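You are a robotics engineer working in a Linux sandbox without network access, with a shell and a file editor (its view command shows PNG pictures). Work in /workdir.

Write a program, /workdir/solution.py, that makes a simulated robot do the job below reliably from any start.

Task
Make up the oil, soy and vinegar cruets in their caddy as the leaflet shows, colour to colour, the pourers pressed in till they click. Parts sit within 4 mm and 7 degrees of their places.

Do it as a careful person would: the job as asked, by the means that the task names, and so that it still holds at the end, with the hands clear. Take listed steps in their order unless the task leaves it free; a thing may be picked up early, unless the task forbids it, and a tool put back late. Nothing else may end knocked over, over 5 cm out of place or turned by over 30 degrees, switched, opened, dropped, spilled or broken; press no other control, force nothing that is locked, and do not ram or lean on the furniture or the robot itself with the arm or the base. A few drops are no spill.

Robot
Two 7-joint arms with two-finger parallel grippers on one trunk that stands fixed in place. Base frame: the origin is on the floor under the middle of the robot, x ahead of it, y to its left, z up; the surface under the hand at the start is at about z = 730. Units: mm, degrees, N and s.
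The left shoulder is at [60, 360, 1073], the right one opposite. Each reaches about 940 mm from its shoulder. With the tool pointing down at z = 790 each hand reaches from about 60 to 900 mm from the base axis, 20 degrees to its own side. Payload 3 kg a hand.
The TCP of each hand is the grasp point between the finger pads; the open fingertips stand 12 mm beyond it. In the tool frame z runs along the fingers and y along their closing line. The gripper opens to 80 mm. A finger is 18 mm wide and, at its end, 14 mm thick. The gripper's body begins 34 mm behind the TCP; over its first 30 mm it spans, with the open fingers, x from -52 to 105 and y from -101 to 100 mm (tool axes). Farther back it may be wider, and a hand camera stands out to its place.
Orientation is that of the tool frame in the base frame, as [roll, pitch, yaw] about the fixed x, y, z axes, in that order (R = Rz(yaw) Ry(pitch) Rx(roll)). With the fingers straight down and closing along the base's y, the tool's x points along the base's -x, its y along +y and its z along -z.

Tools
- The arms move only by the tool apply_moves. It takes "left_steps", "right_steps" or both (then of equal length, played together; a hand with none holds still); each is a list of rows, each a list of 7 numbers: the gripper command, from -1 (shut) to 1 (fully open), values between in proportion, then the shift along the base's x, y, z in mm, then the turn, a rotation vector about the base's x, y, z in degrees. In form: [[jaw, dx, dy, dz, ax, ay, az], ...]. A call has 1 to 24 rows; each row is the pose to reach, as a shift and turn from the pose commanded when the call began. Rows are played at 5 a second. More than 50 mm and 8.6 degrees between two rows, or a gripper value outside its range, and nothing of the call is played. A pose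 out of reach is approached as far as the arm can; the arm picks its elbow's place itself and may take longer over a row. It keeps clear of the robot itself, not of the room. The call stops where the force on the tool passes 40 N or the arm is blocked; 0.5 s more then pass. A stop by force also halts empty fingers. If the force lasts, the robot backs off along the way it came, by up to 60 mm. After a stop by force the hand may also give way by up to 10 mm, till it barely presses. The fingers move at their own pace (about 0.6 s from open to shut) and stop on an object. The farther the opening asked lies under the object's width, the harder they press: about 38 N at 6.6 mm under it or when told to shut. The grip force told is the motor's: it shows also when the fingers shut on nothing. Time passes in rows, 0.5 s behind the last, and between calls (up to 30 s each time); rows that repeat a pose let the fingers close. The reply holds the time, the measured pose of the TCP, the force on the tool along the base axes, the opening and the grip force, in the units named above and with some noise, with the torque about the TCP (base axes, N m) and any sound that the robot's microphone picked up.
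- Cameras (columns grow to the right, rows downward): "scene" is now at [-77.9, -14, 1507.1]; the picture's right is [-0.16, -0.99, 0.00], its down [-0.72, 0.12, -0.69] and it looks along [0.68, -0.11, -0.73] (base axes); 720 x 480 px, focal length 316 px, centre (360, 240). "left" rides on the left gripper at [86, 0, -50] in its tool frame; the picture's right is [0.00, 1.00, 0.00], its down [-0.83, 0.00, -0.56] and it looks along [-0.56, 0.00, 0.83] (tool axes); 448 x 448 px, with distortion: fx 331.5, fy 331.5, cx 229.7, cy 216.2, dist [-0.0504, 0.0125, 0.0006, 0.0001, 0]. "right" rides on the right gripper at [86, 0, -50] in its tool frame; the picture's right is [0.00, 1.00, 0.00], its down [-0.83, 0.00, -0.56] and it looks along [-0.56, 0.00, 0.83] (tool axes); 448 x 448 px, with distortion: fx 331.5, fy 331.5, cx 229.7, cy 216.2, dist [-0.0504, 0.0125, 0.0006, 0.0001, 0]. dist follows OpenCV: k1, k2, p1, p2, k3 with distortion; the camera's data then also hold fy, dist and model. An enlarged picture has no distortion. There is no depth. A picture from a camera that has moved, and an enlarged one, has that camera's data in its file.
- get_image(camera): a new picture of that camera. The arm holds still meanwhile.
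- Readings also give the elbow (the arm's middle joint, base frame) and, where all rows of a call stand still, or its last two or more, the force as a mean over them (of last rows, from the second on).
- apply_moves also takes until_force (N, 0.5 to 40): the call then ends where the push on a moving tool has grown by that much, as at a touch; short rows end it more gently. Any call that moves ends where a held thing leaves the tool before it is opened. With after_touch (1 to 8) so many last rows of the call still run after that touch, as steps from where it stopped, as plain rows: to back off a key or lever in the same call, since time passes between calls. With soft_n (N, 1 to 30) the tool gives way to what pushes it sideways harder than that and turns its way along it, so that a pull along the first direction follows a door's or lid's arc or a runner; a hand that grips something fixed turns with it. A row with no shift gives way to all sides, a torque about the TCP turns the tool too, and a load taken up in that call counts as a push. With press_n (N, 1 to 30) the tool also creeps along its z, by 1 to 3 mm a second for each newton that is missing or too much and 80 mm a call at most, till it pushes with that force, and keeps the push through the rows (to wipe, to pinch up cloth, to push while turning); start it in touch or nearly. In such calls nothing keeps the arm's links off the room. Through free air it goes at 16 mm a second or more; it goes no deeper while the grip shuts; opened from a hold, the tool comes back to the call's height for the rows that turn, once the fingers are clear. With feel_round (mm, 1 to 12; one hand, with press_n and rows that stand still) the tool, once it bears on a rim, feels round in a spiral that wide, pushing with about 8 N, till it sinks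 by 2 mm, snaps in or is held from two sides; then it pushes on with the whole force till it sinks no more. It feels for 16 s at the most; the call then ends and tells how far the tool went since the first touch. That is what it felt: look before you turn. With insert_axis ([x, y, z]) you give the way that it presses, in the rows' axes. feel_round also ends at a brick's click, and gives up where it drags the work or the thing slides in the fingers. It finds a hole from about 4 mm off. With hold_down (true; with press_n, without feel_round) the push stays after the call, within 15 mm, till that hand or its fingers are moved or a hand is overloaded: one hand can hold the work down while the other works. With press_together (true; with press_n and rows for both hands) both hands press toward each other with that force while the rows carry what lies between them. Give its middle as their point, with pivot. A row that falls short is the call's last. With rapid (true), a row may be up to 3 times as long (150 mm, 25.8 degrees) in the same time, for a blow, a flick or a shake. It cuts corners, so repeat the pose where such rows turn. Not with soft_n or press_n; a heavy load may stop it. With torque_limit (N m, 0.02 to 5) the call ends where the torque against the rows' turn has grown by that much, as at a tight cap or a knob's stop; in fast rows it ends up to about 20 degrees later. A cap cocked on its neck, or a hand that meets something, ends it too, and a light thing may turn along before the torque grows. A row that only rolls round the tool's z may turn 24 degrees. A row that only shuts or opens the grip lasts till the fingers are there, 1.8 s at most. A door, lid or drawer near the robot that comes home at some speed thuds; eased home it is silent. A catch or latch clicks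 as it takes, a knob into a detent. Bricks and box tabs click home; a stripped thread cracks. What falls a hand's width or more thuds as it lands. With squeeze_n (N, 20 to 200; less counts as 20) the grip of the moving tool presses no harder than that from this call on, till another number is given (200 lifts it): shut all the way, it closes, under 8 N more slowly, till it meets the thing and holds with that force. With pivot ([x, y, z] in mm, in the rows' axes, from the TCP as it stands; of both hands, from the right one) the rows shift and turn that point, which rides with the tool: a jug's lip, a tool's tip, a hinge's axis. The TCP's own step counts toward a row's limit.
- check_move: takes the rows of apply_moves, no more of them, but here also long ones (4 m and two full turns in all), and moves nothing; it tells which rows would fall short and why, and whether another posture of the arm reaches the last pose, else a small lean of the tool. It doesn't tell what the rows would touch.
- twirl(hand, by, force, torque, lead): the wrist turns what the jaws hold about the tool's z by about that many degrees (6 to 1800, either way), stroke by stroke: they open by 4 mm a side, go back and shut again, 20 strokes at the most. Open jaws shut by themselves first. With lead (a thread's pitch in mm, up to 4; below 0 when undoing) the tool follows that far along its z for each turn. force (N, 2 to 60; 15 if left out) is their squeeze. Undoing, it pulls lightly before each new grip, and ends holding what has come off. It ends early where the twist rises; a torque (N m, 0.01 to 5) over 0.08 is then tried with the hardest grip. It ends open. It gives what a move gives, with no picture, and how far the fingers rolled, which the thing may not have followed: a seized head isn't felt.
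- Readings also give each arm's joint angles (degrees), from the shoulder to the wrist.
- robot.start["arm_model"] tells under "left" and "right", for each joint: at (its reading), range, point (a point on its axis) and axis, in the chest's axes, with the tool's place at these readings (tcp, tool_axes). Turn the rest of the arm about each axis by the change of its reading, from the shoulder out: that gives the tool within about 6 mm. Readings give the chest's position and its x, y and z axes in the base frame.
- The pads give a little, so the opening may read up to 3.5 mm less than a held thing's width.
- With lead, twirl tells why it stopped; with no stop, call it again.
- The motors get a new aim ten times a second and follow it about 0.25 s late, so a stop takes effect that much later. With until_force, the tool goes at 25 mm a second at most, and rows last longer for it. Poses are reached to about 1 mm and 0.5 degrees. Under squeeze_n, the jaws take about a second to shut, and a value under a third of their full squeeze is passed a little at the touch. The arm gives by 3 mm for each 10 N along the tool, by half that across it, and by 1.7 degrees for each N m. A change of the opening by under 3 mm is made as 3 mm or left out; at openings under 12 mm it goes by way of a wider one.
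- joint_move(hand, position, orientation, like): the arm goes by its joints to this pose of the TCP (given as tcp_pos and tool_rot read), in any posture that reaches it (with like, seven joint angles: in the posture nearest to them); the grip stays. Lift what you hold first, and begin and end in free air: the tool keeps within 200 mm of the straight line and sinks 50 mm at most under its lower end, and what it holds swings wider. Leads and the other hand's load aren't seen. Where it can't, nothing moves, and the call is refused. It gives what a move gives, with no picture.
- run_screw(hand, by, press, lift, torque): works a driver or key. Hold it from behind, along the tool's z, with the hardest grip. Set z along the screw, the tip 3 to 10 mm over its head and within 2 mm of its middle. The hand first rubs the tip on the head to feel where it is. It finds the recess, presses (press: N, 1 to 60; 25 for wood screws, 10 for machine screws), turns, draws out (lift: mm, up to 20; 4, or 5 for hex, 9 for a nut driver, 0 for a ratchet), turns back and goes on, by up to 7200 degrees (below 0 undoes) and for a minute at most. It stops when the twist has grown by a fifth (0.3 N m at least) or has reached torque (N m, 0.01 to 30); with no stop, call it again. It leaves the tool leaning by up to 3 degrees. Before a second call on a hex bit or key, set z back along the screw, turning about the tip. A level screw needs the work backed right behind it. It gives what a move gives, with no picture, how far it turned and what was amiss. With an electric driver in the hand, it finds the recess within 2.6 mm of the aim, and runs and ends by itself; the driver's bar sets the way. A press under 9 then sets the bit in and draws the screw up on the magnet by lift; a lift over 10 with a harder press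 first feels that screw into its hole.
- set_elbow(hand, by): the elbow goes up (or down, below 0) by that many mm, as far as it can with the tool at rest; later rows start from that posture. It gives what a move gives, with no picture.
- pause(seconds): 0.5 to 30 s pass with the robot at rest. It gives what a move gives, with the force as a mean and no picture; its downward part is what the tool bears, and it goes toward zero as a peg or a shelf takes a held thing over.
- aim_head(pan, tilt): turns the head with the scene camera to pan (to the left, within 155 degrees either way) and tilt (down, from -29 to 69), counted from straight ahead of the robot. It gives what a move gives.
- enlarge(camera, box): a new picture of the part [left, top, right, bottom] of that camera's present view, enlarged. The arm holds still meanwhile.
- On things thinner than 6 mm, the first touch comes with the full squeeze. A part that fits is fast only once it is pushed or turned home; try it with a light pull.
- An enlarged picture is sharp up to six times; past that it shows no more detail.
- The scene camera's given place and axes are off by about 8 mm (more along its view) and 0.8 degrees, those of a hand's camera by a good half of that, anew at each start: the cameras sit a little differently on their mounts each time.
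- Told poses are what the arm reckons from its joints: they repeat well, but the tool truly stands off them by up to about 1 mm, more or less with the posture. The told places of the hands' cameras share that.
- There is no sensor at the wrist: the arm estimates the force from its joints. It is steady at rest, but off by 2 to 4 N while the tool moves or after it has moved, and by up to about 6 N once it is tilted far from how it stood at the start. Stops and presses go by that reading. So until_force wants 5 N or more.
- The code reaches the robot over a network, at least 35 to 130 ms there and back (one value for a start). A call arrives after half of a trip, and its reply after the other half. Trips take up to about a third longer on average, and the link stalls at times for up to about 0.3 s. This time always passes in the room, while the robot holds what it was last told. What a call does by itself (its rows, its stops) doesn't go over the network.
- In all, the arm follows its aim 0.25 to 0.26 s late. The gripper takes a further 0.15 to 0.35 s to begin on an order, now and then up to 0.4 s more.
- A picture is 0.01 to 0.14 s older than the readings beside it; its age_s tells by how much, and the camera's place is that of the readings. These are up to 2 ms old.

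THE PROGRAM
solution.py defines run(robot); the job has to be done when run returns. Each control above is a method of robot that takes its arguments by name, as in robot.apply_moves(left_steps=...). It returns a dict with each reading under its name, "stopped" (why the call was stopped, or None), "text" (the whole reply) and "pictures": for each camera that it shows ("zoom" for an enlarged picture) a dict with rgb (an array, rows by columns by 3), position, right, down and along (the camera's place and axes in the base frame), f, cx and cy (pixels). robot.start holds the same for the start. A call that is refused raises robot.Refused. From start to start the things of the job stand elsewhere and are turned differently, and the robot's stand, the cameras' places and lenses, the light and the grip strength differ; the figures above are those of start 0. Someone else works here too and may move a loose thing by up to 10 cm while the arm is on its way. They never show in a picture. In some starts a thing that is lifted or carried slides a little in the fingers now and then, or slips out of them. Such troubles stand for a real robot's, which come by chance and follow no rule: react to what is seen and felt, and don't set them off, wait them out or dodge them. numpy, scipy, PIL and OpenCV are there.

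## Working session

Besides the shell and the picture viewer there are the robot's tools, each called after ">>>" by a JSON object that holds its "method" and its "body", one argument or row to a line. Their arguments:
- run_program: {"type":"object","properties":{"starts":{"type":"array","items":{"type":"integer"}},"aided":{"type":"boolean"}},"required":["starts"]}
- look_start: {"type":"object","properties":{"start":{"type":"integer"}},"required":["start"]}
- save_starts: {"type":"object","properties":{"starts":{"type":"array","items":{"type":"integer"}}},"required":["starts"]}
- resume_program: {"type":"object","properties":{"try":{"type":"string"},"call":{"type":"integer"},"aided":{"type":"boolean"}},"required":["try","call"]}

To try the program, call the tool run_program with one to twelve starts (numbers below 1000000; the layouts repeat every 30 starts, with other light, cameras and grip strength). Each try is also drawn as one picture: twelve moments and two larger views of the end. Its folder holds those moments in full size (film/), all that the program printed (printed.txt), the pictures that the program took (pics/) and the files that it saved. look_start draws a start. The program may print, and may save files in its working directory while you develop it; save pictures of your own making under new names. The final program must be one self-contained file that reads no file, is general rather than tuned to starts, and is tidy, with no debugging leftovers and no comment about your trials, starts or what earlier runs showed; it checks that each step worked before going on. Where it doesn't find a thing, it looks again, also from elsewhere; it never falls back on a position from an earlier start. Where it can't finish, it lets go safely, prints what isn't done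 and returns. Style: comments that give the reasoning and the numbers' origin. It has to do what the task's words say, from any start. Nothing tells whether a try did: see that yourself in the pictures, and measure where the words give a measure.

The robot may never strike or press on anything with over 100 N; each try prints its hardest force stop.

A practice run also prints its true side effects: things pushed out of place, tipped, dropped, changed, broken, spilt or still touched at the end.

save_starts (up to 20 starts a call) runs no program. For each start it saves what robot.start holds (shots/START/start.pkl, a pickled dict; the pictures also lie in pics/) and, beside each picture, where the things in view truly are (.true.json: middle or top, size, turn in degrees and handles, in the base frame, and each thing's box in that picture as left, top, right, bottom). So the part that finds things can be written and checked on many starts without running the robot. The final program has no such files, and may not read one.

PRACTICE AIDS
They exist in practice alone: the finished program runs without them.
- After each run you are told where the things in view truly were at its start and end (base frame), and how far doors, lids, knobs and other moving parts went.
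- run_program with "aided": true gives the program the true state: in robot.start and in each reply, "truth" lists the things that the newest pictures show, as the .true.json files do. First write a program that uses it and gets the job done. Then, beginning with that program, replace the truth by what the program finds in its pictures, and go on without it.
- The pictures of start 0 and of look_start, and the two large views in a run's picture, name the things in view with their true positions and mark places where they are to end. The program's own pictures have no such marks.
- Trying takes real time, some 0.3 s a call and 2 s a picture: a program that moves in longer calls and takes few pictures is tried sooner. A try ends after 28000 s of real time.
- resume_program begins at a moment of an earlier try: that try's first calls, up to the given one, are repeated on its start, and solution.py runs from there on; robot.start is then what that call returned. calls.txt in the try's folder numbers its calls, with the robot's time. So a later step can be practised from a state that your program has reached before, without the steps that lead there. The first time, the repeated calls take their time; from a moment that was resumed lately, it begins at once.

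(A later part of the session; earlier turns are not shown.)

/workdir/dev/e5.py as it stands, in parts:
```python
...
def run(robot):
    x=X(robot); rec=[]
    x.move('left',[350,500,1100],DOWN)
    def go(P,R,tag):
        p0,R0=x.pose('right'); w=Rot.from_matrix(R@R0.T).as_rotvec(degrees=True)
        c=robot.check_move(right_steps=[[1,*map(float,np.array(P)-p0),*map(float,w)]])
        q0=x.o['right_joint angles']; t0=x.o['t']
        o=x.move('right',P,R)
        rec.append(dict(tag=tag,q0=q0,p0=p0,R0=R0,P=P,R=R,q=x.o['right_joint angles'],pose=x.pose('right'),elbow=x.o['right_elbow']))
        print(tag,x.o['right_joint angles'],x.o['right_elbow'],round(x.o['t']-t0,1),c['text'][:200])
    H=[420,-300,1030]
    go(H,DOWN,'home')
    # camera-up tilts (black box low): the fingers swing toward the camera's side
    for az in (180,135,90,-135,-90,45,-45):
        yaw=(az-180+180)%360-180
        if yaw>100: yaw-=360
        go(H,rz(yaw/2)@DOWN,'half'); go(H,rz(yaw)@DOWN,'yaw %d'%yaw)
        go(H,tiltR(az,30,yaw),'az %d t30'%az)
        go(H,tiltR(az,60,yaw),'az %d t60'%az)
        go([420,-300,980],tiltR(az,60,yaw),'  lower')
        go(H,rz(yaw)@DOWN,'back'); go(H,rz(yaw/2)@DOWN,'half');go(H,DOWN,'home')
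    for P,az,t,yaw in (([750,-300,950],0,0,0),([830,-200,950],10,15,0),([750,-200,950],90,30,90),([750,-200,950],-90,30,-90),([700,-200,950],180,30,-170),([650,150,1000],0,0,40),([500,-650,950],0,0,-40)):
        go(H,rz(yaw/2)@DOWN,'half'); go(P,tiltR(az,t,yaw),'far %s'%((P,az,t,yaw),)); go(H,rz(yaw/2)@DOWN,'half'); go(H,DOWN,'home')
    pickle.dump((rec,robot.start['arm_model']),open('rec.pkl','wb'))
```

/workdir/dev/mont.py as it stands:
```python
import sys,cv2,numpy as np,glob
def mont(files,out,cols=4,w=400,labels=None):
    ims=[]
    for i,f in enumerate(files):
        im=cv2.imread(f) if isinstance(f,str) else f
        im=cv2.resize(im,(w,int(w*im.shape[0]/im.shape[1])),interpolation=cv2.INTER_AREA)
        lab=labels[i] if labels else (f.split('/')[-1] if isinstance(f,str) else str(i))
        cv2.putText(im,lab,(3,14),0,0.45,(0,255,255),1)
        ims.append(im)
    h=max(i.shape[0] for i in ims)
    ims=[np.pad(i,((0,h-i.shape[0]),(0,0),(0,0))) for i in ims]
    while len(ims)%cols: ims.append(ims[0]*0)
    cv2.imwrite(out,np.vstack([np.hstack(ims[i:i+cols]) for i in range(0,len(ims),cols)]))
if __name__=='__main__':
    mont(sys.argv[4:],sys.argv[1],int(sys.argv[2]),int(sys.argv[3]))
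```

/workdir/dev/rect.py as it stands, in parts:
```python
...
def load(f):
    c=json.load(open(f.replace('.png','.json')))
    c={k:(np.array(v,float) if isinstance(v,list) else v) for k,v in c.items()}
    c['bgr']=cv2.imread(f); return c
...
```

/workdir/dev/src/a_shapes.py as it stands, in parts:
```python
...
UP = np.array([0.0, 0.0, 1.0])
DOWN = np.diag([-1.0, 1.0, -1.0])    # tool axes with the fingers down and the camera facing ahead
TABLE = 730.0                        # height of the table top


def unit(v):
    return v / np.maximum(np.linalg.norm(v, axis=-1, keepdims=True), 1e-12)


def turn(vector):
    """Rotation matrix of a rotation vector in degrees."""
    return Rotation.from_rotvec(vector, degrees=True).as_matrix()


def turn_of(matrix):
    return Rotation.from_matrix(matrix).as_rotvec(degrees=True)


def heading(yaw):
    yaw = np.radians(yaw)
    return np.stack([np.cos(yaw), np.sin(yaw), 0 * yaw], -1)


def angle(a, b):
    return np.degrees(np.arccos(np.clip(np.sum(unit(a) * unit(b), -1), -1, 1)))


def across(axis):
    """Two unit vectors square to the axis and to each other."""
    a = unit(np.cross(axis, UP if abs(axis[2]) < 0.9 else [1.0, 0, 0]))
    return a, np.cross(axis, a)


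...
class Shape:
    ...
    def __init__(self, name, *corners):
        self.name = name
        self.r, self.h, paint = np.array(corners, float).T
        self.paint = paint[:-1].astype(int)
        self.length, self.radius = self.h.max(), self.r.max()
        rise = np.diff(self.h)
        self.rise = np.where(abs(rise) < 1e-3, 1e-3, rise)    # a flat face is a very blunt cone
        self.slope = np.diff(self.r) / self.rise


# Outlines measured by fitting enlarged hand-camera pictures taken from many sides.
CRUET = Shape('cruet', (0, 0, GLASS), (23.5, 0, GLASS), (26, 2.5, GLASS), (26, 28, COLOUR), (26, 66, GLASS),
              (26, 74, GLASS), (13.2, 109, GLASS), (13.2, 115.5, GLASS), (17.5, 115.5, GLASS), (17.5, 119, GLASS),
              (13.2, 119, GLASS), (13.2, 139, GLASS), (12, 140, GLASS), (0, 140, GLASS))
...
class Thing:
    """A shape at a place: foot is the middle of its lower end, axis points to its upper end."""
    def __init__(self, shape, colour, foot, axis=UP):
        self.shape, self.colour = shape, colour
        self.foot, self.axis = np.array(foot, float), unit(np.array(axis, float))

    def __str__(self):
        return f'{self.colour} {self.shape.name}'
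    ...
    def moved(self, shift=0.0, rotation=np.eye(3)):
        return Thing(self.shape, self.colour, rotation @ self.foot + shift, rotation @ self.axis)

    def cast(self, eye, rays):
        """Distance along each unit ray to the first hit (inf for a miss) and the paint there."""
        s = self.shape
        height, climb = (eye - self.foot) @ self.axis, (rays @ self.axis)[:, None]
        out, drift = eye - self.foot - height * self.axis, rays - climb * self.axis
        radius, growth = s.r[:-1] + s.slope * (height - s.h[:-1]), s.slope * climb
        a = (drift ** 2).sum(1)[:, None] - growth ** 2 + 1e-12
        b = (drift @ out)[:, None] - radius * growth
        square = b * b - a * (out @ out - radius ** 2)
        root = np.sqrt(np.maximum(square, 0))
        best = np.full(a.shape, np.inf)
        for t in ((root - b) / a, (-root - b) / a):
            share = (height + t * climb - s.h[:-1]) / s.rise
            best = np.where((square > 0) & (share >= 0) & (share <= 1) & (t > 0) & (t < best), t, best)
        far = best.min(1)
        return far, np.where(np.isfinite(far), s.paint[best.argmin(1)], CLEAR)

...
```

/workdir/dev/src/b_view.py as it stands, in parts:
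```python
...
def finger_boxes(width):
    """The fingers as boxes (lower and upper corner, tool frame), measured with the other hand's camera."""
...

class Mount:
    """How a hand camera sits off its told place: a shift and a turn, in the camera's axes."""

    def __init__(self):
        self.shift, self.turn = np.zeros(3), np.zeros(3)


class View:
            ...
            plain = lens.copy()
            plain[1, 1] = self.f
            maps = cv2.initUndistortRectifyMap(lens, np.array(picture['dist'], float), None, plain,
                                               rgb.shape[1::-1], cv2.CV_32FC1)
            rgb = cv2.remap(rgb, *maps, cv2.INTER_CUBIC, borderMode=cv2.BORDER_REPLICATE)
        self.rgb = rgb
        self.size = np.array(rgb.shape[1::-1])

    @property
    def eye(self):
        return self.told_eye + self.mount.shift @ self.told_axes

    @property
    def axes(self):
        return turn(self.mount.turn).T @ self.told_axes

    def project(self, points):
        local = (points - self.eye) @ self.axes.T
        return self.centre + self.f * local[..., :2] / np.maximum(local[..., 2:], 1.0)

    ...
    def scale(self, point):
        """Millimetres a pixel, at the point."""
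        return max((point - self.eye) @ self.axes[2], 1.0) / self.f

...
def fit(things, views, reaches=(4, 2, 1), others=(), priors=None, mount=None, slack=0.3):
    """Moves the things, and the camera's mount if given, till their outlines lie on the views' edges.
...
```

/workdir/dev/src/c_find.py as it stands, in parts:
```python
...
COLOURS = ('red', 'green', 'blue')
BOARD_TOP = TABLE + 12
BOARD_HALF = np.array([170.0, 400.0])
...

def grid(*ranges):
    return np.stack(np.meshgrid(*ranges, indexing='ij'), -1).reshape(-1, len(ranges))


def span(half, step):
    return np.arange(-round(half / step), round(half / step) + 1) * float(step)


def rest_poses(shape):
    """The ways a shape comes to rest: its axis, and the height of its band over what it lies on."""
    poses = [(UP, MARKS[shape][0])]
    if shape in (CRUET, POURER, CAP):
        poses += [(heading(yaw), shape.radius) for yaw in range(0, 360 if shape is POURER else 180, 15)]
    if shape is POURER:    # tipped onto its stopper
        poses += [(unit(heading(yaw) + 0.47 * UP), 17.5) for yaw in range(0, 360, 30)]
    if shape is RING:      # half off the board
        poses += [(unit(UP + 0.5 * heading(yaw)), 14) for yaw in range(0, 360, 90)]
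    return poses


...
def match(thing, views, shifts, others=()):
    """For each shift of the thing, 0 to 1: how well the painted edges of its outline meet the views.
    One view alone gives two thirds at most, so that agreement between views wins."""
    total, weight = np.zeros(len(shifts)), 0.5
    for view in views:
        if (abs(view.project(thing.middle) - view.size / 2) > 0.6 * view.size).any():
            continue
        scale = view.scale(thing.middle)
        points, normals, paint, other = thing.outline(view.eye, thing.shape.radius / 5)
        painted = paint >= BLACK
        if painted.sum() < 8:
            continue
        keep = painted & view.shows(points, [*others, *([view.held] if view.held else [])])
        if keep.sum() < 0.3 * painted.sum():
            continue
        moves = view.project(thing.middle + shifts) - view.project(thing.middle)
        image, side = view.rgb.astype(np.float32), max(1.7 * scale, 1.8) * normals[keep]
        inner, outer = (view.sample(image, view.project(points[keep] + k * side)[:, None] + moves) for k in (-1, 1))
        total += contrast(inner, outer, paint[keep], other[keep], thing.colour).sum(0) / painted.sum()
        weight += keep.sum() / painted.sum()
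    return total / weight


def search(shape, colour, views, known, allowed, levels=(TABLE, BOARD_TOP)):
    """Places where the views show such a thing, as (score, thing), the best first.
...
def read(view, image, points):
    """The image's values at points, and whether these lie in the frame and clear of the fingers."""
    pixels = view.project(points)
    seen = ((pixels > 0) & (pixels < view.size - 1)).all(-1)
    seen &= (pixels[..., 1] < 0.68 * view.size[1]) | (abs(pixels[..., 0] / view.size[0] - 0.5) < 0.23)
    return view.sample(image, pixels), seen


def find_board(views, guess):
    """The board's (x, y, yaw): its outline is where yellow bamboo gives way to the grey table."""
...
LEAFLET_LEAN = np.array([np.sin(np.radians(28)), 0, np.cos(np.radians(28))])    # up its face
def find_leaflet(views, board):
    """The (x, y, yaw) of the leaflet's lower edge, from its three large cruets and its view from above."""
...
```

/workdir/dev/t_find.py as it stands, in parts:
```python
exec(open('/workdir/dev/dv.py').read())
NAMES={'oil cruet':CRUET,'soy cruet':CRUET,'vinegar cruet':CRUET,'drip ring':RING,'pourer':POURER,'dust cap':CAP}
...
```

View /tmp/m.png

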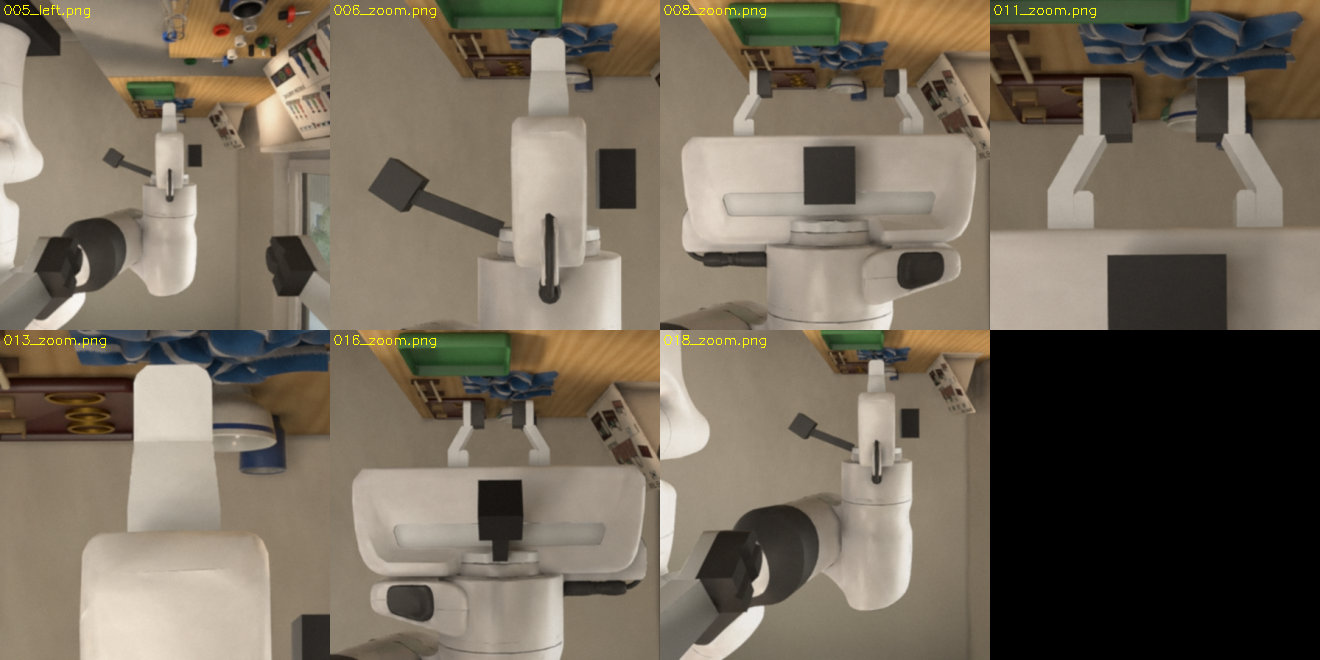

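```bash
cd /workdir
cat > dev/src/d_body.py <<'EOF'


# ---------------------------------------------------------------- the robot's body
# A pose is six numbers: the TCP, the fingers' swing from straight down (a level rotation vector)
# and the yaw under that swing. The yaw is not wrapped, so a straight line between two poses
# never winds the wrist through its stop.

def tool_of(pose):
    return turn(pose[..., 3:] * [1, 1, 0]) @ turn(pose[..., 3:] * UP) @ DOWN


def pose_of(tcp, tool, near_yaw):
    fingers = tool[..., 2]
    swing = unit(np.cross(-UP, fingers)) * angle(-UP, fingers)[..., None]
    flat = turn(-swing) @ tool
    yaw = np.degrees(np.arctan2(-flat[..., 1, 0], -flat[..., 0, 0]))
    return np.concatenate([tcp, swing + np.multiply.outer((yaw - near_yaw + 180) % 360 - 180 + near_yaw, UP)], -1)


def tilt_of(pose):
    return np.linalg.norm(pose[..., 3:5], axis=-1)


def shifted(pose, shift):
    return pose + np.r_[shift, 0, 0, 0]


def line(poses, step, turn_step):
    """The way through the poses, cut into steps; the first pose is left out."""
    legs = []
    for a, b in zip(poses, poses[1:]):
        count = max(np.linalg.norm(b[:3] - a[:3]) / step, (tilt_of(b - a) + abs(b[5] - a[5])) / turn_step, 1)
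        legs.append(np.linspace(a, b, int(np.ceil(count)) + 1)[1:])
    return np.vstack(legs)


class Arm:
    """The arm's kinematics. Like the robot, it follows the tool with the least motion of its joints."""

    def __init__(self, side, start):
        model, origin, chest = start['arm_model'][side], start['chest position'], np.array(start['chest axes'])
        self.zero, self.limits = np.array(model['at']), np.array(model['range'])
        self.points, self.axes = model['point'] @ chest + origin, model['axis'] @ chest
        self.tcp, self.tool = model['tcp'] @ chest + origin, (model['tool_axes'] @ chest).T
        self.shoulder = self.points[0]
        self.side = np.sign(self.shoulder[1])

    def bearing(self, point):
        return np.degrees(np.arctan2(point[..., 1] - self.shoulder[1], point[..., 0] - self.shoulder[0]))

    def pose(self, tcp, tool):
        """The pose, with the yaw that lies in the last joint's range (its middle is 45 degrees off)."""
        return pose_of(tcp, tool, self.bearing(tcp) - 45 * self.side)

    def chain(self, joints):
        """For each posture: the joints' points and axes, the TCP and the tool's axes."""
        rotation, shift = np.tile(np.eye(3), (len(joints), 1, 1)), np.zeros((len(joints), 3))
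        points, axes = [], []
        for point, axis, change in zip(self.points, self.axes, (joints - self.zero).T):
            points.append(rotation @ point + shift)
            axes.append(rotation @ axis)
            rotation = rotation @ turn(np.outer(change, axis))
            shift = points[-1] - rotation @ point
        return np.stack(points, 1), np.stack(axes, 1), rotation @ self.tcp + shift, rotation @ self.tool

    def follow(self, joints, ways):
        """Runs the ways (steps by ways by 6) from a posture. Gives the postures along them and how many
        degrees each way leaves to the nearest joint stop (below 0 where it is out of reach)."""
        joints, postures = np.tile(joints, (ways.shape[1], 1)), []
        for poses in [*ways, ways[-1], ways[-1], ways[-1]]:
            points, axes, tcp, tool = self.chain(joints)
            # Lengths count in units of 300 mm, which makes them comparable to radians.
            miss = np.c_[(poses[:, :3] - tcp) / 300, np.radians(turn_of(tool_of(poses) @ tool.transpose(0, 2, 1)))]
            jacobian = np.concatenate([np.cross(axes, tcp[:, None] - points) / 300, axes], 2)
            square = jacobian.transpose(0, 2, 1) @ jacobian + 0.002 * np.eye(6)
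            joints = joints + np.degrees(jacobian @ np.linalg.solve(square, miss[..., None]))[..., 0]
            postures.append(joints)
        postures = np.array(postures[:len(ways) - 1] + postures[-1:])
        low, high = self.limits.T.copy()
        low[3] = 32    # the arm is at full stretch with the elbow at 27 degrees
        spare = np.minimum(postures - low, high - postures).min((0, 2))
        return postures, np.where(np.linalg.norm(miss, axis=1) < 0.004, spare, -99)

    def balls(self, joints):
        """Centres and radii of balls that cover the forearm and the wrist, for each posture."""
        points, _, tcp, tool = self.chain(joints)
        forearm = np.linspace(points[:, 3], points[:, 5], 9, axis=1)
        wrist = tcp[:, None] - np.array([150, 175, 200, 225, 255])[:, None] * tool[:, None, :, 2]
        return np.concatenate([forearm, wrist], 1), np.r_[np.full(9, 66.0), np.full(5, 50.0)]


def skin(low, high, spacing):
    points = grid(*(np.linspace(a, b, int(np.ceil((b - a) / spacing)) + 1) for a, b in zip(low, high)))
    return points[((points == low) | (points == high)).any(1)]


# The gripper's body with the wrist's bulge, the box on one side of it, the camera and its stalk on the
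# other, and the flange; measured with the other hand's camera, in the tool frame.
HAND_SKIN = np.vstack([skin((-21, -103, -62), (21, 103, -34), 8), skin((-21, -103, -142), (21, 103, -62), 20),
                       skin((-52, -17, -84), (-21, 17, -46), 9), skin((74, -14, -86), (97, 14, -51), 9),
                       skin((97, -14, -86), (110, 14, -62), 9), skin((21, -8, -102), (74, 8, -70), 16),
                       skin((-45, -36, -140), (45, 36, -110), 18)])


def hand_points(shut, opened):
    """Points on the hand, with its fingers anywhere between two openings."""
    boxes = np.stack([finger_boxes(shut), finger_boxes(opened)])
    return np.vstack([HAND_SKIN, *(skin(low, high, 5) for low, high in zip(boxes.min(0)[:, 0], boxes.max(0)[:, 1]))])


class Block:
    """A box in the room, given by two opposite corners in a frame at origin with these axes (rows)."""

    def __init__(self, origin, axes, low, high):
        self.axes, self.half = np.array(axes), (np.array(high) - low) / 2
        self.middle, self.size = origin + (low + self.half) @ self.axes, np.linalg.norm(self.half)

    def distance(self, points):
        out = abs((points - self.middle) @ self.axes.T) - self.half
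        return np.linalg.norm(np.maximum(out, 0), axis=-1) + np.minimum(out.max(-1), 0)


def gaps(points, radii, solids):
    """For each set of balls (sets by balls by 3), its gap to each solid; at most FAR."""
    result = np.full((len(points), len(solids)), FAR)
    low, high = points.min(1) - np.max(radii), points.max(1) + np.max(radii)
    for s, solid in enumerate(solids):
        near = np.linalg.norm(np.clip(solid.middle, low, high) - solid.middle, axis=1) < solid.size + FAR
        if near.any():
            result[near, s] = np.minimum((solid.distance(points[near]) - radii).min(1), FAR)
    return result


def hand_gaps(arm, poses, postures, shut, opened, solids):
    """For each pose, the gap between the robot and each solid."""
    points = poses[:, None, :3] + hand_points(shut, opened) @ tool_of(poses).transpose(0, 2, 1)
    return np.minimum(gaps(points, 0.0, solids), gaps(*arm.balls(postures), solids))
EOF
python3 - <<'EOF'
import re
p='/workdir/dev/src/a_shapes.py'; s=open(p).read()
s=s.replace("""TABLE = 730.0                        # height of the table top
""","""TABLE = 730.0                        # height of the table top
FAR = 30.0                           # wider gaps than this make no difference to a plan
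""")
s=s.replace("""        self.slope = np.diff(self.r) / self.rise
""","""        self.slope = np.diff(self.r) / self.rise
        # A table of distances from the part, over height and radius, in cells of 0.25 mm out to 100 mm.
        empty = np.ones((int(4 * self.length) + 800, int(4 * self.radius) + 400), np.uint8)
        cv2.fillPoly(empty, [np.round(4 * np.c_[self.r, self.h + 100]).astype(np.int32)], 0)
        self.distances = cv2.distanceTransform(empty, cv2.DIST_L2, cv2.DIST_MASK_PRECISE) / 4
""")
s=s.replace("""        self.foot, self.axis = np.array(foot, float), unit(np.array(axis, float))
""","""        self.foot, self.axis = np.array(foot, float), unit(np.array(axis, float))
        self.size = np.hypot(shape.radius, shape.length / 2)
""")
s=s.replace("""    def cast(self, eye, rays):""","""    def distance(self, points):
        table, offsets = self.shape.distances, points - self.foot
        height = offsets @ self.axis
        radius = np.sqrt(np.maximum(np.einsum('...i,...i', offsets, offsets) - height ** 2, 0))
        return table[np.clip(4 * height + 400.5, 0, table.shape[0] - 1).astype(int),
                     np.minimum(4 * radius + 0.5, table.shape[1] - 1).astype(int)]

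    def cast(self, eye, rays):""")
s=s.replace("""def across(axis):""","""def grid(*ranges):
    return np.stack(np.meshgrid(*ranges, indexing='ij'), -1).reshape(-1, len(ranges))


def span(half, step):
    return np.arange(-round(half / step), round(half / step) + 1) * float(step)


def across(axis):""")
open(p,'w').write(s)
p='/workdir/dev/src/c_find.py'; s=open(p).read()
a=s.index('def grid('); b=s.index('def rest_poses')
s=s[:a]+s[b:]
open(p,'w').write(s)
EOF
cat > /tmp/t.py <<'EOF'
exec(open('/workdir/dev/dv.py').read())
rec,model=pickle.load(open('runs/009_start0/rec.pkl','rb'))
st=pickle.load(open('shots/0/start.pkl','rb')); st['arm_model']=model
arm=Arm('right',st)
for r in rec[:60]:
    if r['tag'] in('half','home','back'): continue
    a=arm.pose(r['p0'],r['R0']); b=arm.pose(np.array(r['P'],float),r['R'])
    way=np.linspace(a,b,9)[1:,None]
    q,sp=arm.follow(np.array(r['q0']),way)
    _,_,tcp,tool=arm.chain(np.array([r['q']]))
    print(r['tag'],b[3:],q[-1,0]-r['q'],sp,tcp[0]-r['pose'][0])
t=time.time(); arm.follow(np.array(r['q0']),np.repeat(way,1000,1)); print(time.time()-t, len(hand_points(10,20)))
EOF
python3 /tmp/t.py
```

```text
yaw 0 [0. 0. 0.] [-0.   -0.07  0.01  0.    0.04  0.05  0.08] [19.4] [ 0.37 -0.03 -0.14]
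az 180 t30 [ 0. 30.  0.] [ 0.12 -0.16 -0.23  0.04 -0.07  0.02 -0.35] [21.95] [-0.14  0.21 -0.41]
az 180 t60 [ 0. 60.  0.] [ 0.16 -0.06 -0.03  0.09 -0.22 -0.07  0.12] [42.55] [0.18 0.16 0.04]
  lower [ 0. 60.  0.] [-0.04 -0.15 -0.13 -0.03  0.25 -0.03 -0.07] [56.03] [-0.09  0.21 -0.67]
yaw -45 [  0.  -0. -45.] [ 0.05  0.07 -0.12 -0.07 -0.18  0.13 -0.18] [19.35] [ 0.11  0.16 -0.09]
az 135 t30 [ 21.21  21.21 -45.  ] [ 0.13 -0.35 -0.11  0.34  0.03 -0.24 -0.1 ] [20.97] [-0.   -0.41 -0.28]
az 135 t60 [ 42.43  42.43 -45.  ] [ 0.11 -0.08 -0.01 -0.06 -0.1  -0.03  0.5 ] [34.57] [0.05 0.55 0.04]
  lower [ 42.43  42.43 -45.  ] [ 0.    0.09 -0.11 -0.07  0.08  0.14 -0.06] [43.07] [ 0.45 -0.17 -0.01]
yaw -90 [  0.  -0. -90.] [ 0.05 -0.28 -0.23  0.27  0.05 -0.27 -0.08] [19.39] [ 0.2   0.59 -0.13]
az 90 t30 [ 30.  -0. -90.] [ 0.02 -0.12  0.15  0.03 -0.25 -0.16  0.28] [18.7] [-0.18  0.06 -0.41]
az 90 t60 [ 60.  -0. -90.] [ 0.2   0.17 -0.41  0.01  0.15  0.27 -0.07] [18.91] [0.29 0.29 0.18]
  lower [ 60.  -0. -90.] [ 0.02 -0.21 -0.04  0.06  0.07 -0.3  -0.03] [19.84] [-0.38  0.31 -0.7 ]
yaw 45 [ 0.  0. 45.] [ 0.12  0.01 -0.12 -0.04 -0.03 -0.06  0.11] [19.44] [-0.03 -0.16  0.01]
az -135 t30 [-21.21  21.21  45.  ] [ 0.15 -0.17 -0.18  0.18 -0.02 -0.09 -0.04] [21.58] [ 0.13 -0.16 -0.41]
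az -135 t60 [-42.43  42.43  45.  ] [ 0.13  0.23 -0.11 -0.18 -0.06  0.13 -0.19] [39.19] [ 0.21  0.32 -0.07]
  lower [-42.43  42.43  45.  ] [ 0.19 -0.12 -0.04  0.23 -0.14 -0.07  0.15] [50.37] [ 0.43 -0.04  0.36]
yaw 90 [ 0.  0. 90.] [ 0.17 -0.03 -0.18  0.03 -0.16 -0.03  0.4 ] [19.48] [ 0.19  0.31 -0.16]
az -90 t30 [-30.  -0.  90.] [ 0.22  0.07 -0.21 -0.19  0.12  0.26 -0.18] [20.08] [-0.09 -0.11 -0.39]
az -90 t60 [-60.  -0.  90.] [ 0.01 -0.14 -0.07  0.08 -0.03  0.02 -0.19] [25.58] [-0.28  0.25 -0.42]
  lower [-60.  -0.  90.] [ 0.18  0.04 -0.02  0.07 -0.18  0.04  0.41] [30.13] [ 0.53 -0.15  0.15]
yaw -135 [  0.   0. 225.] [  87.4     3.4   -84.32    0.55  -58.36   -2.5  -312.86] [14.94] [-0.31 -0.23 -0.4 ]
az 45 t30 [ 21.21 -21.21 225.  ] [ 3.42  1.46 -3.16  0.19 -1.93 -2.3   1.13] [2.36] [-0.15  0.43 -0.59]
az 45 t60 [ 42.43 -42.43 225.  ] [-0.37 -0.31  0.34  0.18 -0.23  0.25  0.31] [0.72] [0.17 0.22 0.56]
  lower [ 42.43 -42.43 225.  ] [ 0.52  0.19 -0.52 -0.21 -0.2  -0.47  0.1 ] [0.62] [-0.    0.37 -0.22]
yaw -225 [  0.   0. 135.] [  88.74   68.85  -61.62    8.01  -70.51  -57.46 -244.35] [19.39] [ 0.07  0.88 -0.16]
az -45 t30 [-21.21 -21.21 135.  ] [ 15.35 -30.23   6.85  11.51  12.25  -8.89  68.47] [-68.07] [ 0.21  0.6  -0.14]
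az -45 t60 [-42.43 -42.43 135.  ] [ 53.57 -48.53  44.25  18.91  18.71 -23.89  86.18] [-85.68] [ 0.03  0.28 -0.11]
  lower [-42.43 -42.43 135.  ] [ 61.95 -37.92  56.47  19.41  21.06 -32.35  94.17] [-93.57] [0.   0.33 0.19]
far ([750, -300, 950], 0, 0, 0) [0. 0. 0.] [-0.84  2.13  2.41  0.33 -2.15 -1.61  0.76] [29.18] [ 0.17 -0.64  0.48]
0.0546872615814209 1740
```

```bash
cd /workdir && python3 - <<'EOF'
p='/workdir/dev/src/b_view.py'; s=open(p).read()
a=s.index('class Mount:'); b=s.index('    @property\n    def eye')
s=s[:a]+'''def camera_of(picture):
    axes = Rotation.from_matrix([picture[k] for k in ('right', 'down', 'along')]).as_matrix()
    return np.array(picture['position'], float), axes, picture['f'], np.array([picture['cx'], picture['cy']]) - 0.5


class Mount:
    """A hand camera as it is told to sit in the tool frame, and the shift and turn (in the camera's own
    axes) by which it is found to be off that."""

    def __init__(self, picture, tcp, tool):
        eye, axes, self.f, self.centre = camera_of(picture)
        self.eye, self.axes, self.size = (eye - tcp) @ tool, axes @ tool, np.array(picture['rgb'].shape[1::-1])
        self.shift, self.turn = np.zeros(3), np.zeros(3)


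class View:
    """What a hand camera sees from a pose; with a picture, that picture freed of its distortion."""

    def __init__(self, mount, tcp, tool, width, held=None, picture=None):
        self.mount, self.tcp, self.tool, self.width = mount, tcp, tool, width
        self.held = [held] if held else []
        if picture is None:
            self.told_eye, self.told_axes = tcp + tool @ mount.eye, mount.axes @ tool.T
            self.f, self.centre, self.size = mount.f, mount.centre, mount.size
            return
        self.told_eye, self.told_axes, self.f, self.centre = camera_of(picture)
        self.rgb = np.ascontiguousarray(picture['rgb'], np.uint8)
        self.size = np.array(self.rgb.shape[1::-1])
        if 'dist' in picture:
            lens = np.array([[self.f, 0, self.centre[0]], [0, picture['fy'], self.centre[1]], [0, 0, 1]])
            plain = lens.copy()
            plain[1, 1] = self.f
            maps = cv2.initUndistortRectifyMap(lens, np.array(picture['dist'], float), None, plain,
                                               self.rgb.shape[1::-1], cv2.CV_32FC1)
            self.rgb = cv2.remap(self.rgb, *maps, cv2.INTER_CUBIC, borderMode=cv2.BORDER_REPLICATE)

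'''+s[b:]
s=s.replace("*([view.held] if view.held else [])","*view.held")
open(p,'w').write(s)
p='/workdir/dev/src/c_find.py'; s=open(p).read()
s=s.replace("*([view.held] if view.held else [])","*view.held")
open(p,'w').write(s)
EOF
cat > dev/src/e_hand.py <<'EOF'


# ---------------------------------------------------------------- a hand

class Setback(Exception):
    """A step did not go as planned; the text says what was seen or felt."""


class Hand:
    def __init__(self, robot, side):
        self.robot, self.side, self.arm = robot, side, Arm(side, robot.start)
        self.note(robot.start, 0.0)
        self.mount = Mount(robot.start['pictures'][side], self.tcp, self.tool)
        self.opening = self.width    # as last asked for
        self.held = None             # the thing between the fingers, in the tool frame
        self.rest = np.array([430, 500 * self.arm.side, 1080, 0, 0, 0.0])    # clear of the other arm's work

    def note(self, reply, near_yaw=None):
        self.tcp, rotation, self.joints, self.force, self.width = (
            np.array(reply[f'{self.side}_{key}'], float)
            for key in ('tcp_pos', 'tool_rot', 'joint angles', 'wrist_force', 'width'))
        self.tool = Rotation.from_euler('xyz', rotation, degrees=True).as_matrix()
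        self.pose = pose_of(self.tcp, self.tool, self.pose[5] if near_yaw is None else near_yaw)
        return reply

    @property
    def load(self):
        """The held thing where it is in the room."""
        return self.held and self.held.moved(self.tcp, self.tool)

    def play(self, poses, **options):
        """Plays the poses as rows, in as many calls as they take, up to the first stop. Gives the last reply."""
        for first in range(0, len(poses), 24):
            part = np.array(poses[first:first + 24])
            rows = np.c_[np.full(len(part), self.opening / 40 - 1), part[:, :3] - self.tcp,
                         turn_of(tool_of(part) @ self.tool.T)]
            reply = self.robot.apply_moves(**{f'{self.side}_steps': rows.tolist()}, **options)
            if self.note(reply, (self.pose[5] + part[-1, 5]) / 2)['stopped']:
                break
        return reply

    def move(self, *poses, step=40):
        """Through free air; the last row is repeated so that the arm has settled for a picture."""
        reply = self.play([*line([self.pose, *poses], step, 6), poses[-1]])
        if reply['stopped'] or np.linalg.norm(self.tcp - poses[-1][:3]) > 4:
            raise Setback(f'the {self.side} hand did not get where it was sent ({reply["stopped"]})')

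    def grip(self, opening):
        self.opening = float(np.clip(opening, 0, 80))
        return self.play([self.pose] * 2)

    def view(self, picture=None):
        return View(self.mount, self.tcp, self.tool, self.width, self.load, picture)

    def look(self):
        return self.view(self.note(self.robot.get_image(camera=self.side))['pictures'][self.side])

    def zoom(self, points, margin):
        """An enlarged picture of the points with margin mm round them."""
        view, points = self.view(), np.reshape(points, (-1, 3))
        pixels = view.project(points)
        side = np.ptp(pixels, axis=0).max() + 2 * margin / view.scale(points.mean(0))
        side = int(np.clip(side, view.size[0] / 6, view.size[0]))    # it is sharp up to six times
        left, top = np.clip((pixels.min(0) + pixels.max(0) - side) / 2, 0, view.size - side).astype(int).tolist()
        reply = self.robot.enlarge(camera=self.side, box=[left, top, left + side, top + side])
        return self.view(self.note(reply)['pictures']['zoom'])

    def aimed(self, point, yaw, pitch, distance):
        """Poses from which the camera faces the point; a pitch over 0 makes it look more steeply down."""
        poses = np.c_[np.zeros((len(yaw), 3)), heading(yaw + 90)[:, :2] * pitch[:, None], yaw]
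        ahead = self.mount.eye + np.outer(distance, self.mount.axes[2])
        poses[:, :3] = point - np.einsum('nij,nj->ni', tool_of(poses), ahead)
        return poses

    def postures(self, poses):
        """The postures in which the arm would arrive at each pose, and the degrees left to a joint's stop."""
        postures, spare = self.arm.follow(self.joints, np.linspace(self.pose, poses, 9)[1:])
        return postures[-1], spare
EOF
cat > dev/src/f_bench.py <<'EOF'


# ---------------------------------------------------------------- the table and the ways over it

def standing(thing, level, spread=0.2):
    """Priors for fit(): the thing stands upright at that level."""
    return [(UP, 0, level, spread)] + [(way, lever, thing.foot @ way, 3) for way in np.eye(3)[:2] for lever in (-500, 500)]


class Bench:
    """What is known of the table, and the hands' free moves over it."""

    def __init__(self, robot):
        self.hands = [Hand(robot, side) for side in ('left', 'right')]
        self.table = Block(np.zeros(3), np.eye(3), (200, -1500, 0), (1500, 1500, TABLE))
        self.blocks, self.wells, self.pins, self.parts = [self.table], [], [], []

    def things(self, *apart):
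        return [thing for thing in self.wells + self.pins + self.parts if thing not in apart]

    def lay_out(self, board, leaflet):
        """Sets the furniture from the (x, y, yaw) of the board and of the leaflet's foot."""
        self.origin, self.axes = np.r_[board[:2], 0], np.array([heading(board[2]), heading(board[2] + 90), UP])
        self.leaflet = Block(np.r_[leaflet[:2], TABLE], [np.cross(heading(leaflet[2] + 90), LEAFLET_LEAN),
                             heading(leaflet[2] + 90), LEAFLET_LEAN], (0, -212, 0), (150, 212, 300))
        row = unit(self.wells[0].foot - self.wells[2].foot)
        self.blocks = [
            self.table, self.leaflet,
            Block(self.origin, self.axes, (*-BOARD_HALF, TABLE), (*BOARD_HALF, BOARD_TOP)),
            Block(self.wells[1].foot, [np.cross(row, UP), row, UP], (-45, -135, 0), (45, 135, 10)),    # caddy
            Block(self.origin, self.axes, (355, -1500, 0), (600, 1500, 2000)),                         # wall
            Block(self.origin, self.axes, (270, -1500, 990), (600, 1500, 1080)),                       # sill
            Block(self.origin, self.axes, (-500, -1500, 0), (600, -640, 860))]                         # side table
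        self.pins = [Thing(shape, None, self.origin + [x, y, BOARD_TOP] @ self.axes)
                     for shape, x in ((SLEEVE, 20), (PEG, 115)) for y in (-190, -270, -350)]

    def travel(self, hand, goal, apart=()):
        """Up, over and down to the pose, no higher than it takes to keep 20 mm from everything:
        what slips out on the way then has the shortest fall."""
        for other in self.hands:
            if other is not hand and np.linalg.norm(other.tcp - other.rest[:3]) > 250:
                self.travel(other, other.rest)
        solids, options = self.blocks + self.things(*apart), []
        for level, pulled_in in grid(np.arange(760, 1101, 34), (0, 1)):
            ends = [np.r_[pose[:2], max(pose[2], level), pose[3:]] for pose in (hand.pose, goal)]
            # A wide turn may need the room, or the reach, that there is only at half an arm's length.
            halfway = [np.r_[hand.arm.shoulder[:2] + 500 * heading(hand.arm.bearing(pose))[:2], pose[2:]] for pose in ends]
            corners = [ends[0], *(halfway if pulled_in else []), ends[1]]
            over = np.vstack([ends[0], line(corners, 20, 8)])
            postures, spare = hand.arm.follow(hand.joints, np.vstack([over, goal])[:, None])
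            if spare[0] < 1:
                continue
            room = hand_gaps(hand.arm, over, postures[:-1, 0], hand.width, max(hand.width, hand.opening), solids).min()
            if hand.held:
                shape = hand.held.shape
                balls = hand.held.at(np.linspace(0.4 * shape.radius, shape.length - 0.4 * shape.radius, 6))
                room = min(room, gaps(over[:, None, :3] + balls @ tool_of(over).transpose(0, 2, 1), shape.radius, solids).min())
            options.append((room, corners))
            if room >= 20:
                break
        room, corners = max(options, key=lambda option: option[0], default=(0, None))
        if room < 2:
            raise Setback(f'there is no free way for the {hand.side} hand')
        # Upright legs are calls of their own, since the arm cuts the corners within a call.
        for leg in (corners[:1], corners[1:], [goal]):
            if len(leg) > 1 or abs(leg[-1] - hand.pose).max() > 1.5:
                hand.move(*leg)

    def lookouts(self, hand, point, options, apart=()):
        """The poses for rows (yaw from the arm's bearing, pitch, distance), and which of them will do."""
        yaw, pitch, distance = np.array(options, float).T
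        poses = hand.aimed(point, hand.arm.bearing(point) + yaw, pitch, distance)
        postures, spare = hand.postures(poses)
        room = hand_gaps(hand.arm, poses, postures, hand.width, hand.width, self.blocks + self.things(*apart)).min(1)
        return poses, (spare > 8) & (room > 22)

    def sweep(self):
        """Pictures of the whole table from over 300 mm above it: a slanting row and a steep one."""
        views = []
        for hand in self.hands:
            self.travel(hand, hand.rest)
            for x, z, pitch, sides in ((450, 1090, 0, (600, 360, 120)), (650, 1060, 20, (120, 360, 600))):
                for y in sides:
                    self.travel(hand, np.array([x, y * hand.arm.side, z, 0, pitch, 0.0]))
                    views.append(hand.look())
        return views

    def calibrate(self, hand):
        """Finds how the camera is off its told place, from the wells as seen from many sides."""
        point = self.wells[1].at(35) + 40 * hand.arm.side * self.axes[1]
        options = [(yaw * -hand.arm.side, pitch, distance) for yaw, pitch, distance in
                   ((-70, 0, 260), (-35, -20, 340), (0, 0, 230), (0, 22, 300), (35, -20, 280), (70, 0, 340), (130, -10, 260))]
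        poses, fine = self.lookouts(hand, point, options)
        views = []
        for pose in poses[fine]:
            self.travel(hand, pose)
            views.append(hand.zoom([well.at(35) for well in self.wells], 45))
        for reaches in ((8, 4), (2, 1)):
            shares = fit(self.wells, views, reaches, self.parts, [standing(well, BOARD_TOP) for well in self.wells],
                         hand.mount, 0.5)
        return shares
EOF
cat > dev/spy.py <<'EOF'


# ---- dev wrapper: records every reply so that a try can be replayed offline
import pickle as _pickle, time as _time
_inner = run
class _Spy:
    def __init__(s, robot):
        s._r = robot; s.start = robot.start; s.Refused = robot.Refused; s.log = [('start', {}, s._thin(robot.start))]
    def _thin(s, o):
        return {**o, 'pictures': {k: {a: b for a, b in p.items() if a != 'rgb'} for k, p in o.get('pictures', {}).items()}}
    def __getattr__(s, name):
        def call(**kw):
            o = getattr(s._r, name)(**kw); s.log.append((name, kw, s._thin(o))); return o
        return call
def run(robot):
    global SPY
    SPY = _Spy(robot); t0 = _time.process_time()
    try: _inner(SPY)
    finally:
        _pickle.dump(SPY.log, open('spy.pkl', 'wb')); print('cpu %.0f s' % (_time.process_time() - t0))
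EOF
cat > dev/e6.py <<'EOF'

def run(robot):
    np.set_printoptions(precision=2,suppress=True,linewidth=160)
    b=Bench(robot)
    V=b.sweep()
    b.wells=[search(WELL,c,V,[],lambda p:450<p[0]<900 and abs(p[1])<500,levels=(BOARD_TOP,))[0][1] for c in COLOURS]
    for h in b.hands:
        fit(b.wells,[v for v in V if v.mount is h.mount],(8,4,2),priors=[standing(w,BOARD_TOP) for w in b.wells],mount=h.mount)
    d=b.wells[0].foot-b.wells[2].foot
    board=find_board(V,[*b.wells[1].foot[:2],np.degrees(np.arctan2(d[1],d[0]))-90]); b.lay_out(board,find_leaflet(V,board))
    b.blocks.append(Block(b.origin,b.axes,(-400,-640,0),(360,640,885)))
    for h in b.hands:
        sh=b.calibrate(h)
        print(h.side,np.array(sh),h.mount.shift,h.mount.turn,*[w.foot for w in b.wells])
EOF
cat dev/src/*.py dev/e6.py dev/spy.py > solution.py; python3 -c "exec(open('solution.py').read())"
```

```text
(no output)
```

>>> {"method": "run_program", "body": {
  "starts": [9,26]
}}

```text
start 9: the program crashed; ended at 0 s after 1 calls; force stops 0; side effects: none; picture: runs/010_start9/film.png
truly, at the start (base frame, mm): oil cruet middle [729.0, 146.0, 812.0], turned -177.0 degrees; drip ring middle [563.0, -110.0, 748.0], turned -134.0 degrees; dust cap middle [761.0, -441.0, 757.0], turned -44.0 degrees; soy cruet middle [645.0, -21.0, 812.0], turned 114.0 degrees; drip ring middle [538.0, -658.0, 736.0], turned 90.0 degrees; dust cap middle [726.0, -519.0, 757.0], turned 142.0 degrees; vinegar cruet middle [404.0, -75.0, 756.0], turned -87.0 degrees; drip ring middle [531.0, -567.0, 748.0], turned 24.0 degrees; dust cap middle [716.0, -575.0, 757.0], turned 22.0 degrees; pourer middle [906.0, -274.0, 747.0], turned 172.0 degrees; pourer middle [658.0, -498.0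, 758.0], turned 65.0 degrees; pourer middle [714.0, -700.0, 751.0], turned 133.0 degrees; bottle caddy middle [653.0, -220.0, 762.0], turned -90.0 degrees; long bamboo board middle [673.0, -220.0, 745.0], turned -90.0 degrees
truly, at the end (base frame, mm): oil cruet middle [729.0, 146.0, 812.0], turned -177.0 degrees; drip ring middle [563.0, -110.0, 748.0], turned -134.0 degrees; dust cap middle [761.0, -441.0, 757.0], turned -44.0 degrees; soy cruet middle [645.0, -21.0, 812.0], turned 114.0 degrees; drip ring middle [538.0, -658.0, 736.0], turned 90.0 degrees; dust cap middle [726.0, -519.0, 757.0], turned 142.0 degrees; vinegar cruet middle [404.0, -75.0, 756.0], turned -87.0 degrees; drip ring middle [531.0, -567.0, 748.0], turned 24.0 degrees; dust cap middle [716.0, -575.0, 757.0], turned 22.0 degrees; pourer middle [906.0, -274.0, 747.0], turned 172.0 degrees; pourer middle [658.0, -498.0, 758.0], turned 65.0 degrees; pourer middle [714.0, -700.0, 751.0], turned 133.0 degrees; bottle caddy middle [653.0, -220.0, 762.0], turned -90.0 degrees; long bamboo board middle [673.0, -220.0, 745.0], turned -90.0 degrees
cpu 0 s
Traceback (most recent call last):
  File "solution.py", line 890, in run
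    try: _inner(SPY)
         ~~~~~~^^^^^
  File "solution.py", line 863, in run
    V=b.sweep()
  File "solution.py", line 838, in sweep
    self.travel(hand, hand.rest)
    ~~~~~~~~~~~^^^^^^^^^^^^^^^^^
  File "solution.py", line 824, in travel
    hand.move(*leg)
    ~~~~~~~~~^^^^^^
  File "solution.py", line 723, in move
    reply = self.play([*line([self.pose, *poses], step, 6), poses[-1]])
  File "solution.py", line 716, in play
    reply = self.robot.apply_moves(**{f'{self.side}_steps': rows.tolist()}, **options)
  File "solution.py", line 885, in call
    o = getattr(s._r, name)(**kw); s.log.append((name, kw, s._thin(o))); return o
Refused: 1.0025 is not a number from -1 to 1

start 26: the program crashed; ended at 7 s after 4 calls; force stops 0; side effects: none; picture: runs/010_start26/film.png
truly, at the start (base frame, mm): oil cruet middle [848.0, 438.0, 812.0], turned -157.0 degrees; drip ring middle [556.0, 31.0, 748.0], turned 128.0 degrees; dust cap middle [874.0, 105.0, 757.0], turned -173.0 degrees; soy cruet middle [726.0, 327.0, 812.0], turned -15.0 degrees; drip ring middle [555.0, -258.0, 748.0], turned 165.0 degrees; dust cap middle [868.0, -156.0, 757.0], turned 49.0 degrees; vinegar cruet middle [558.0, 217.0, 812.0], turned -126.0 degrees; drip ring middle [638.0, -294.0, 748.0], turned -33.0 degrees; dust cap middle [826.0, -228.0, 757.0], turned -156.0 degrees; pourer middle [804.0, 133.0, 758.0], turned 76.0 degrees; pourer middle [731.0, -301.0, 758.0], turned 164.0 degrees; pourer middle [694.0, -110.0, 758.0], turned -89.0 degrees; bottle caddy middle [703.0, 80.0, 762.0], turned -90.0 degrees; long bamboo board middle [723.0, 80.0, 745.0], turned -90.0 degrees
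truly, at the end (base frame, mm): oil cruet middle [848.0, 438.0, 812.0], turned -157.0 degrees; drip ring middle [556.0, 31.0, 748.0], turned 128.0 degrees; dust cap middle [874.0, 105.0, 757.0], turned -173.0 degrees; soy cruet middle [726.0, 327.0, 812.0], turned -15.0 degrees; drip ring middle [555.0, -258.0, 748.0], turned 165.0 degrees; dust cap middle [868.0, -156.0, 757.0], turned 49.0 degrees; vinegar cruet middle [558.0, 217.0, 812.0], turned -126.0 degrees; drip ring middle [638.0, -294.0, 748.0], turned -33.0 degrees; dust cap middle [826.0, -228.0, 757.0], turned -156.0 degrees; pourer middle [804.0, 133.0, 758.0], turned 76.0 degrees; pourer middle [731.0, -301.0, 758.0], turned 164.0 degrees; pourer middle [694.0, -110.0, 758.0], turned -89.0 degrees; green tray middle [473.0, -685.0, 745.0], turned -90.0 degrees
cpu 0 s
Traceback (most recent call last):
  File "solution.py", line 890, in run
    try: _inner(SPY)
         ~~~~~~^^^^^
  File "solution.py", line 863, in run
    V=b.sweep()
  File "solution.py", line 842, in sweep
    views.append(hand.look())
                 ~~~~~~~~~^^
  File "solution.py", line 735, in look
    return self.view(self.note(self.robot.get_image(camera=self.side))['pictures'][self.side])
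                     ~~~~~~~~~^^^^^^^^^^^^^^^^^^^^^^^^^^^^^^^^^^^^^^^^
  File "solution.py", line 698, in note
    self.tcp, rotation, self.joints, self.force, self.width = (
    ^^^^^^^^^^^^^^^^^^^^^^^^^^^^^^^^^^^^^^^^^^^^^^^^^^^^^^^
  File "solution.py", line 699, in <genexpr>
    np.array(reply[f'{self.side}_{key}'], float)
             ~~~~~^^^^^^^^^^^^^^^^^^^^^^
KeyError: 'left_tcp_pos'
```

```bash
cd /workdir && python3 - <<'EOF'
p='/workdir/dev/src/e_hand.py'; s=open(p).read()
s=s.replace("self.opening = self.width    # as last asked for","self.opening = 80.0          # as last asked for")
s=s.replace("self.view(self.note(self.robot.get_image(camera=self.side))['pictures'][self.side])","self.view(self.robot.get_image(camera=self.side)['pictures'][self.side])")
s=s.replace("self.view(self.note(reply)['pictures']['zoom'])","self.view(reply['pictures']['zoom'])")
open(p,'w').write(s)
EOF
cat dev/src/*.py dev/e6.py dev/spy.py > solution.py
cat >> dev/dv.py <<'EOF'
class Diverged(BaseException): pass
class Replay:
    """Stands in for the robot, answering from a recorded try."""
    class Refused(Exception): pass
    def __init__(s,d):
        s.d=d; s.log=pickle.load(open(d+'/spy.pkl','rb')); s.i=1
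        s.files=sorted((f for f in glob.glob(d+'/pics/*.png') if not os.path.basename(f).startswith('000')),key=lambda f:int(os.path.basename(f).split('_')[0])); s.k=0
        s.start=s.log[0][2]
        for c,p in s.start['pictures'].items(): p['rgb']=cv2.imread(f'{d}/pics/000_{c}.png')[:,:,::-1]
    def __getattr__(s,name):
        def call(**kw):
            if s.i>=len(s.log) or s.log[s.i][0]!=name: raise Diverged(f'call {s.i}: {name}')
            o=s.log[s.i][2]; s.i+=1
            for c,p in o['pictures'].items(): p['rgb']=cv2.imread(s.files[s.k])[:,:,::-1]; s.k+=1
            return o
        return call
def all_views(d):
    """Every picture of a recorded try as a View (tag = call number), with fresh mounts."""
    r=Replay(d); hands={s:Hand(r,s) for s in ('left','right')}; out=[]
    for i,(name,kw,_) in enumerate(r.log[1:],1):
        o=getattr(r,name)()
        if 'left_tcp_pos' in o:
            for h in hands.values(): h.note(o)
        for c,p in o['pictures'].items():
            v=hands[kw['camera']].view(p); v.tag=i; v.hand=kw['camera']; v.zoom=c=='zoom'; out.append(v)
    return out,{s:h.mount for s,h in hands.items()}
EOF
```

```text
(no output)
```

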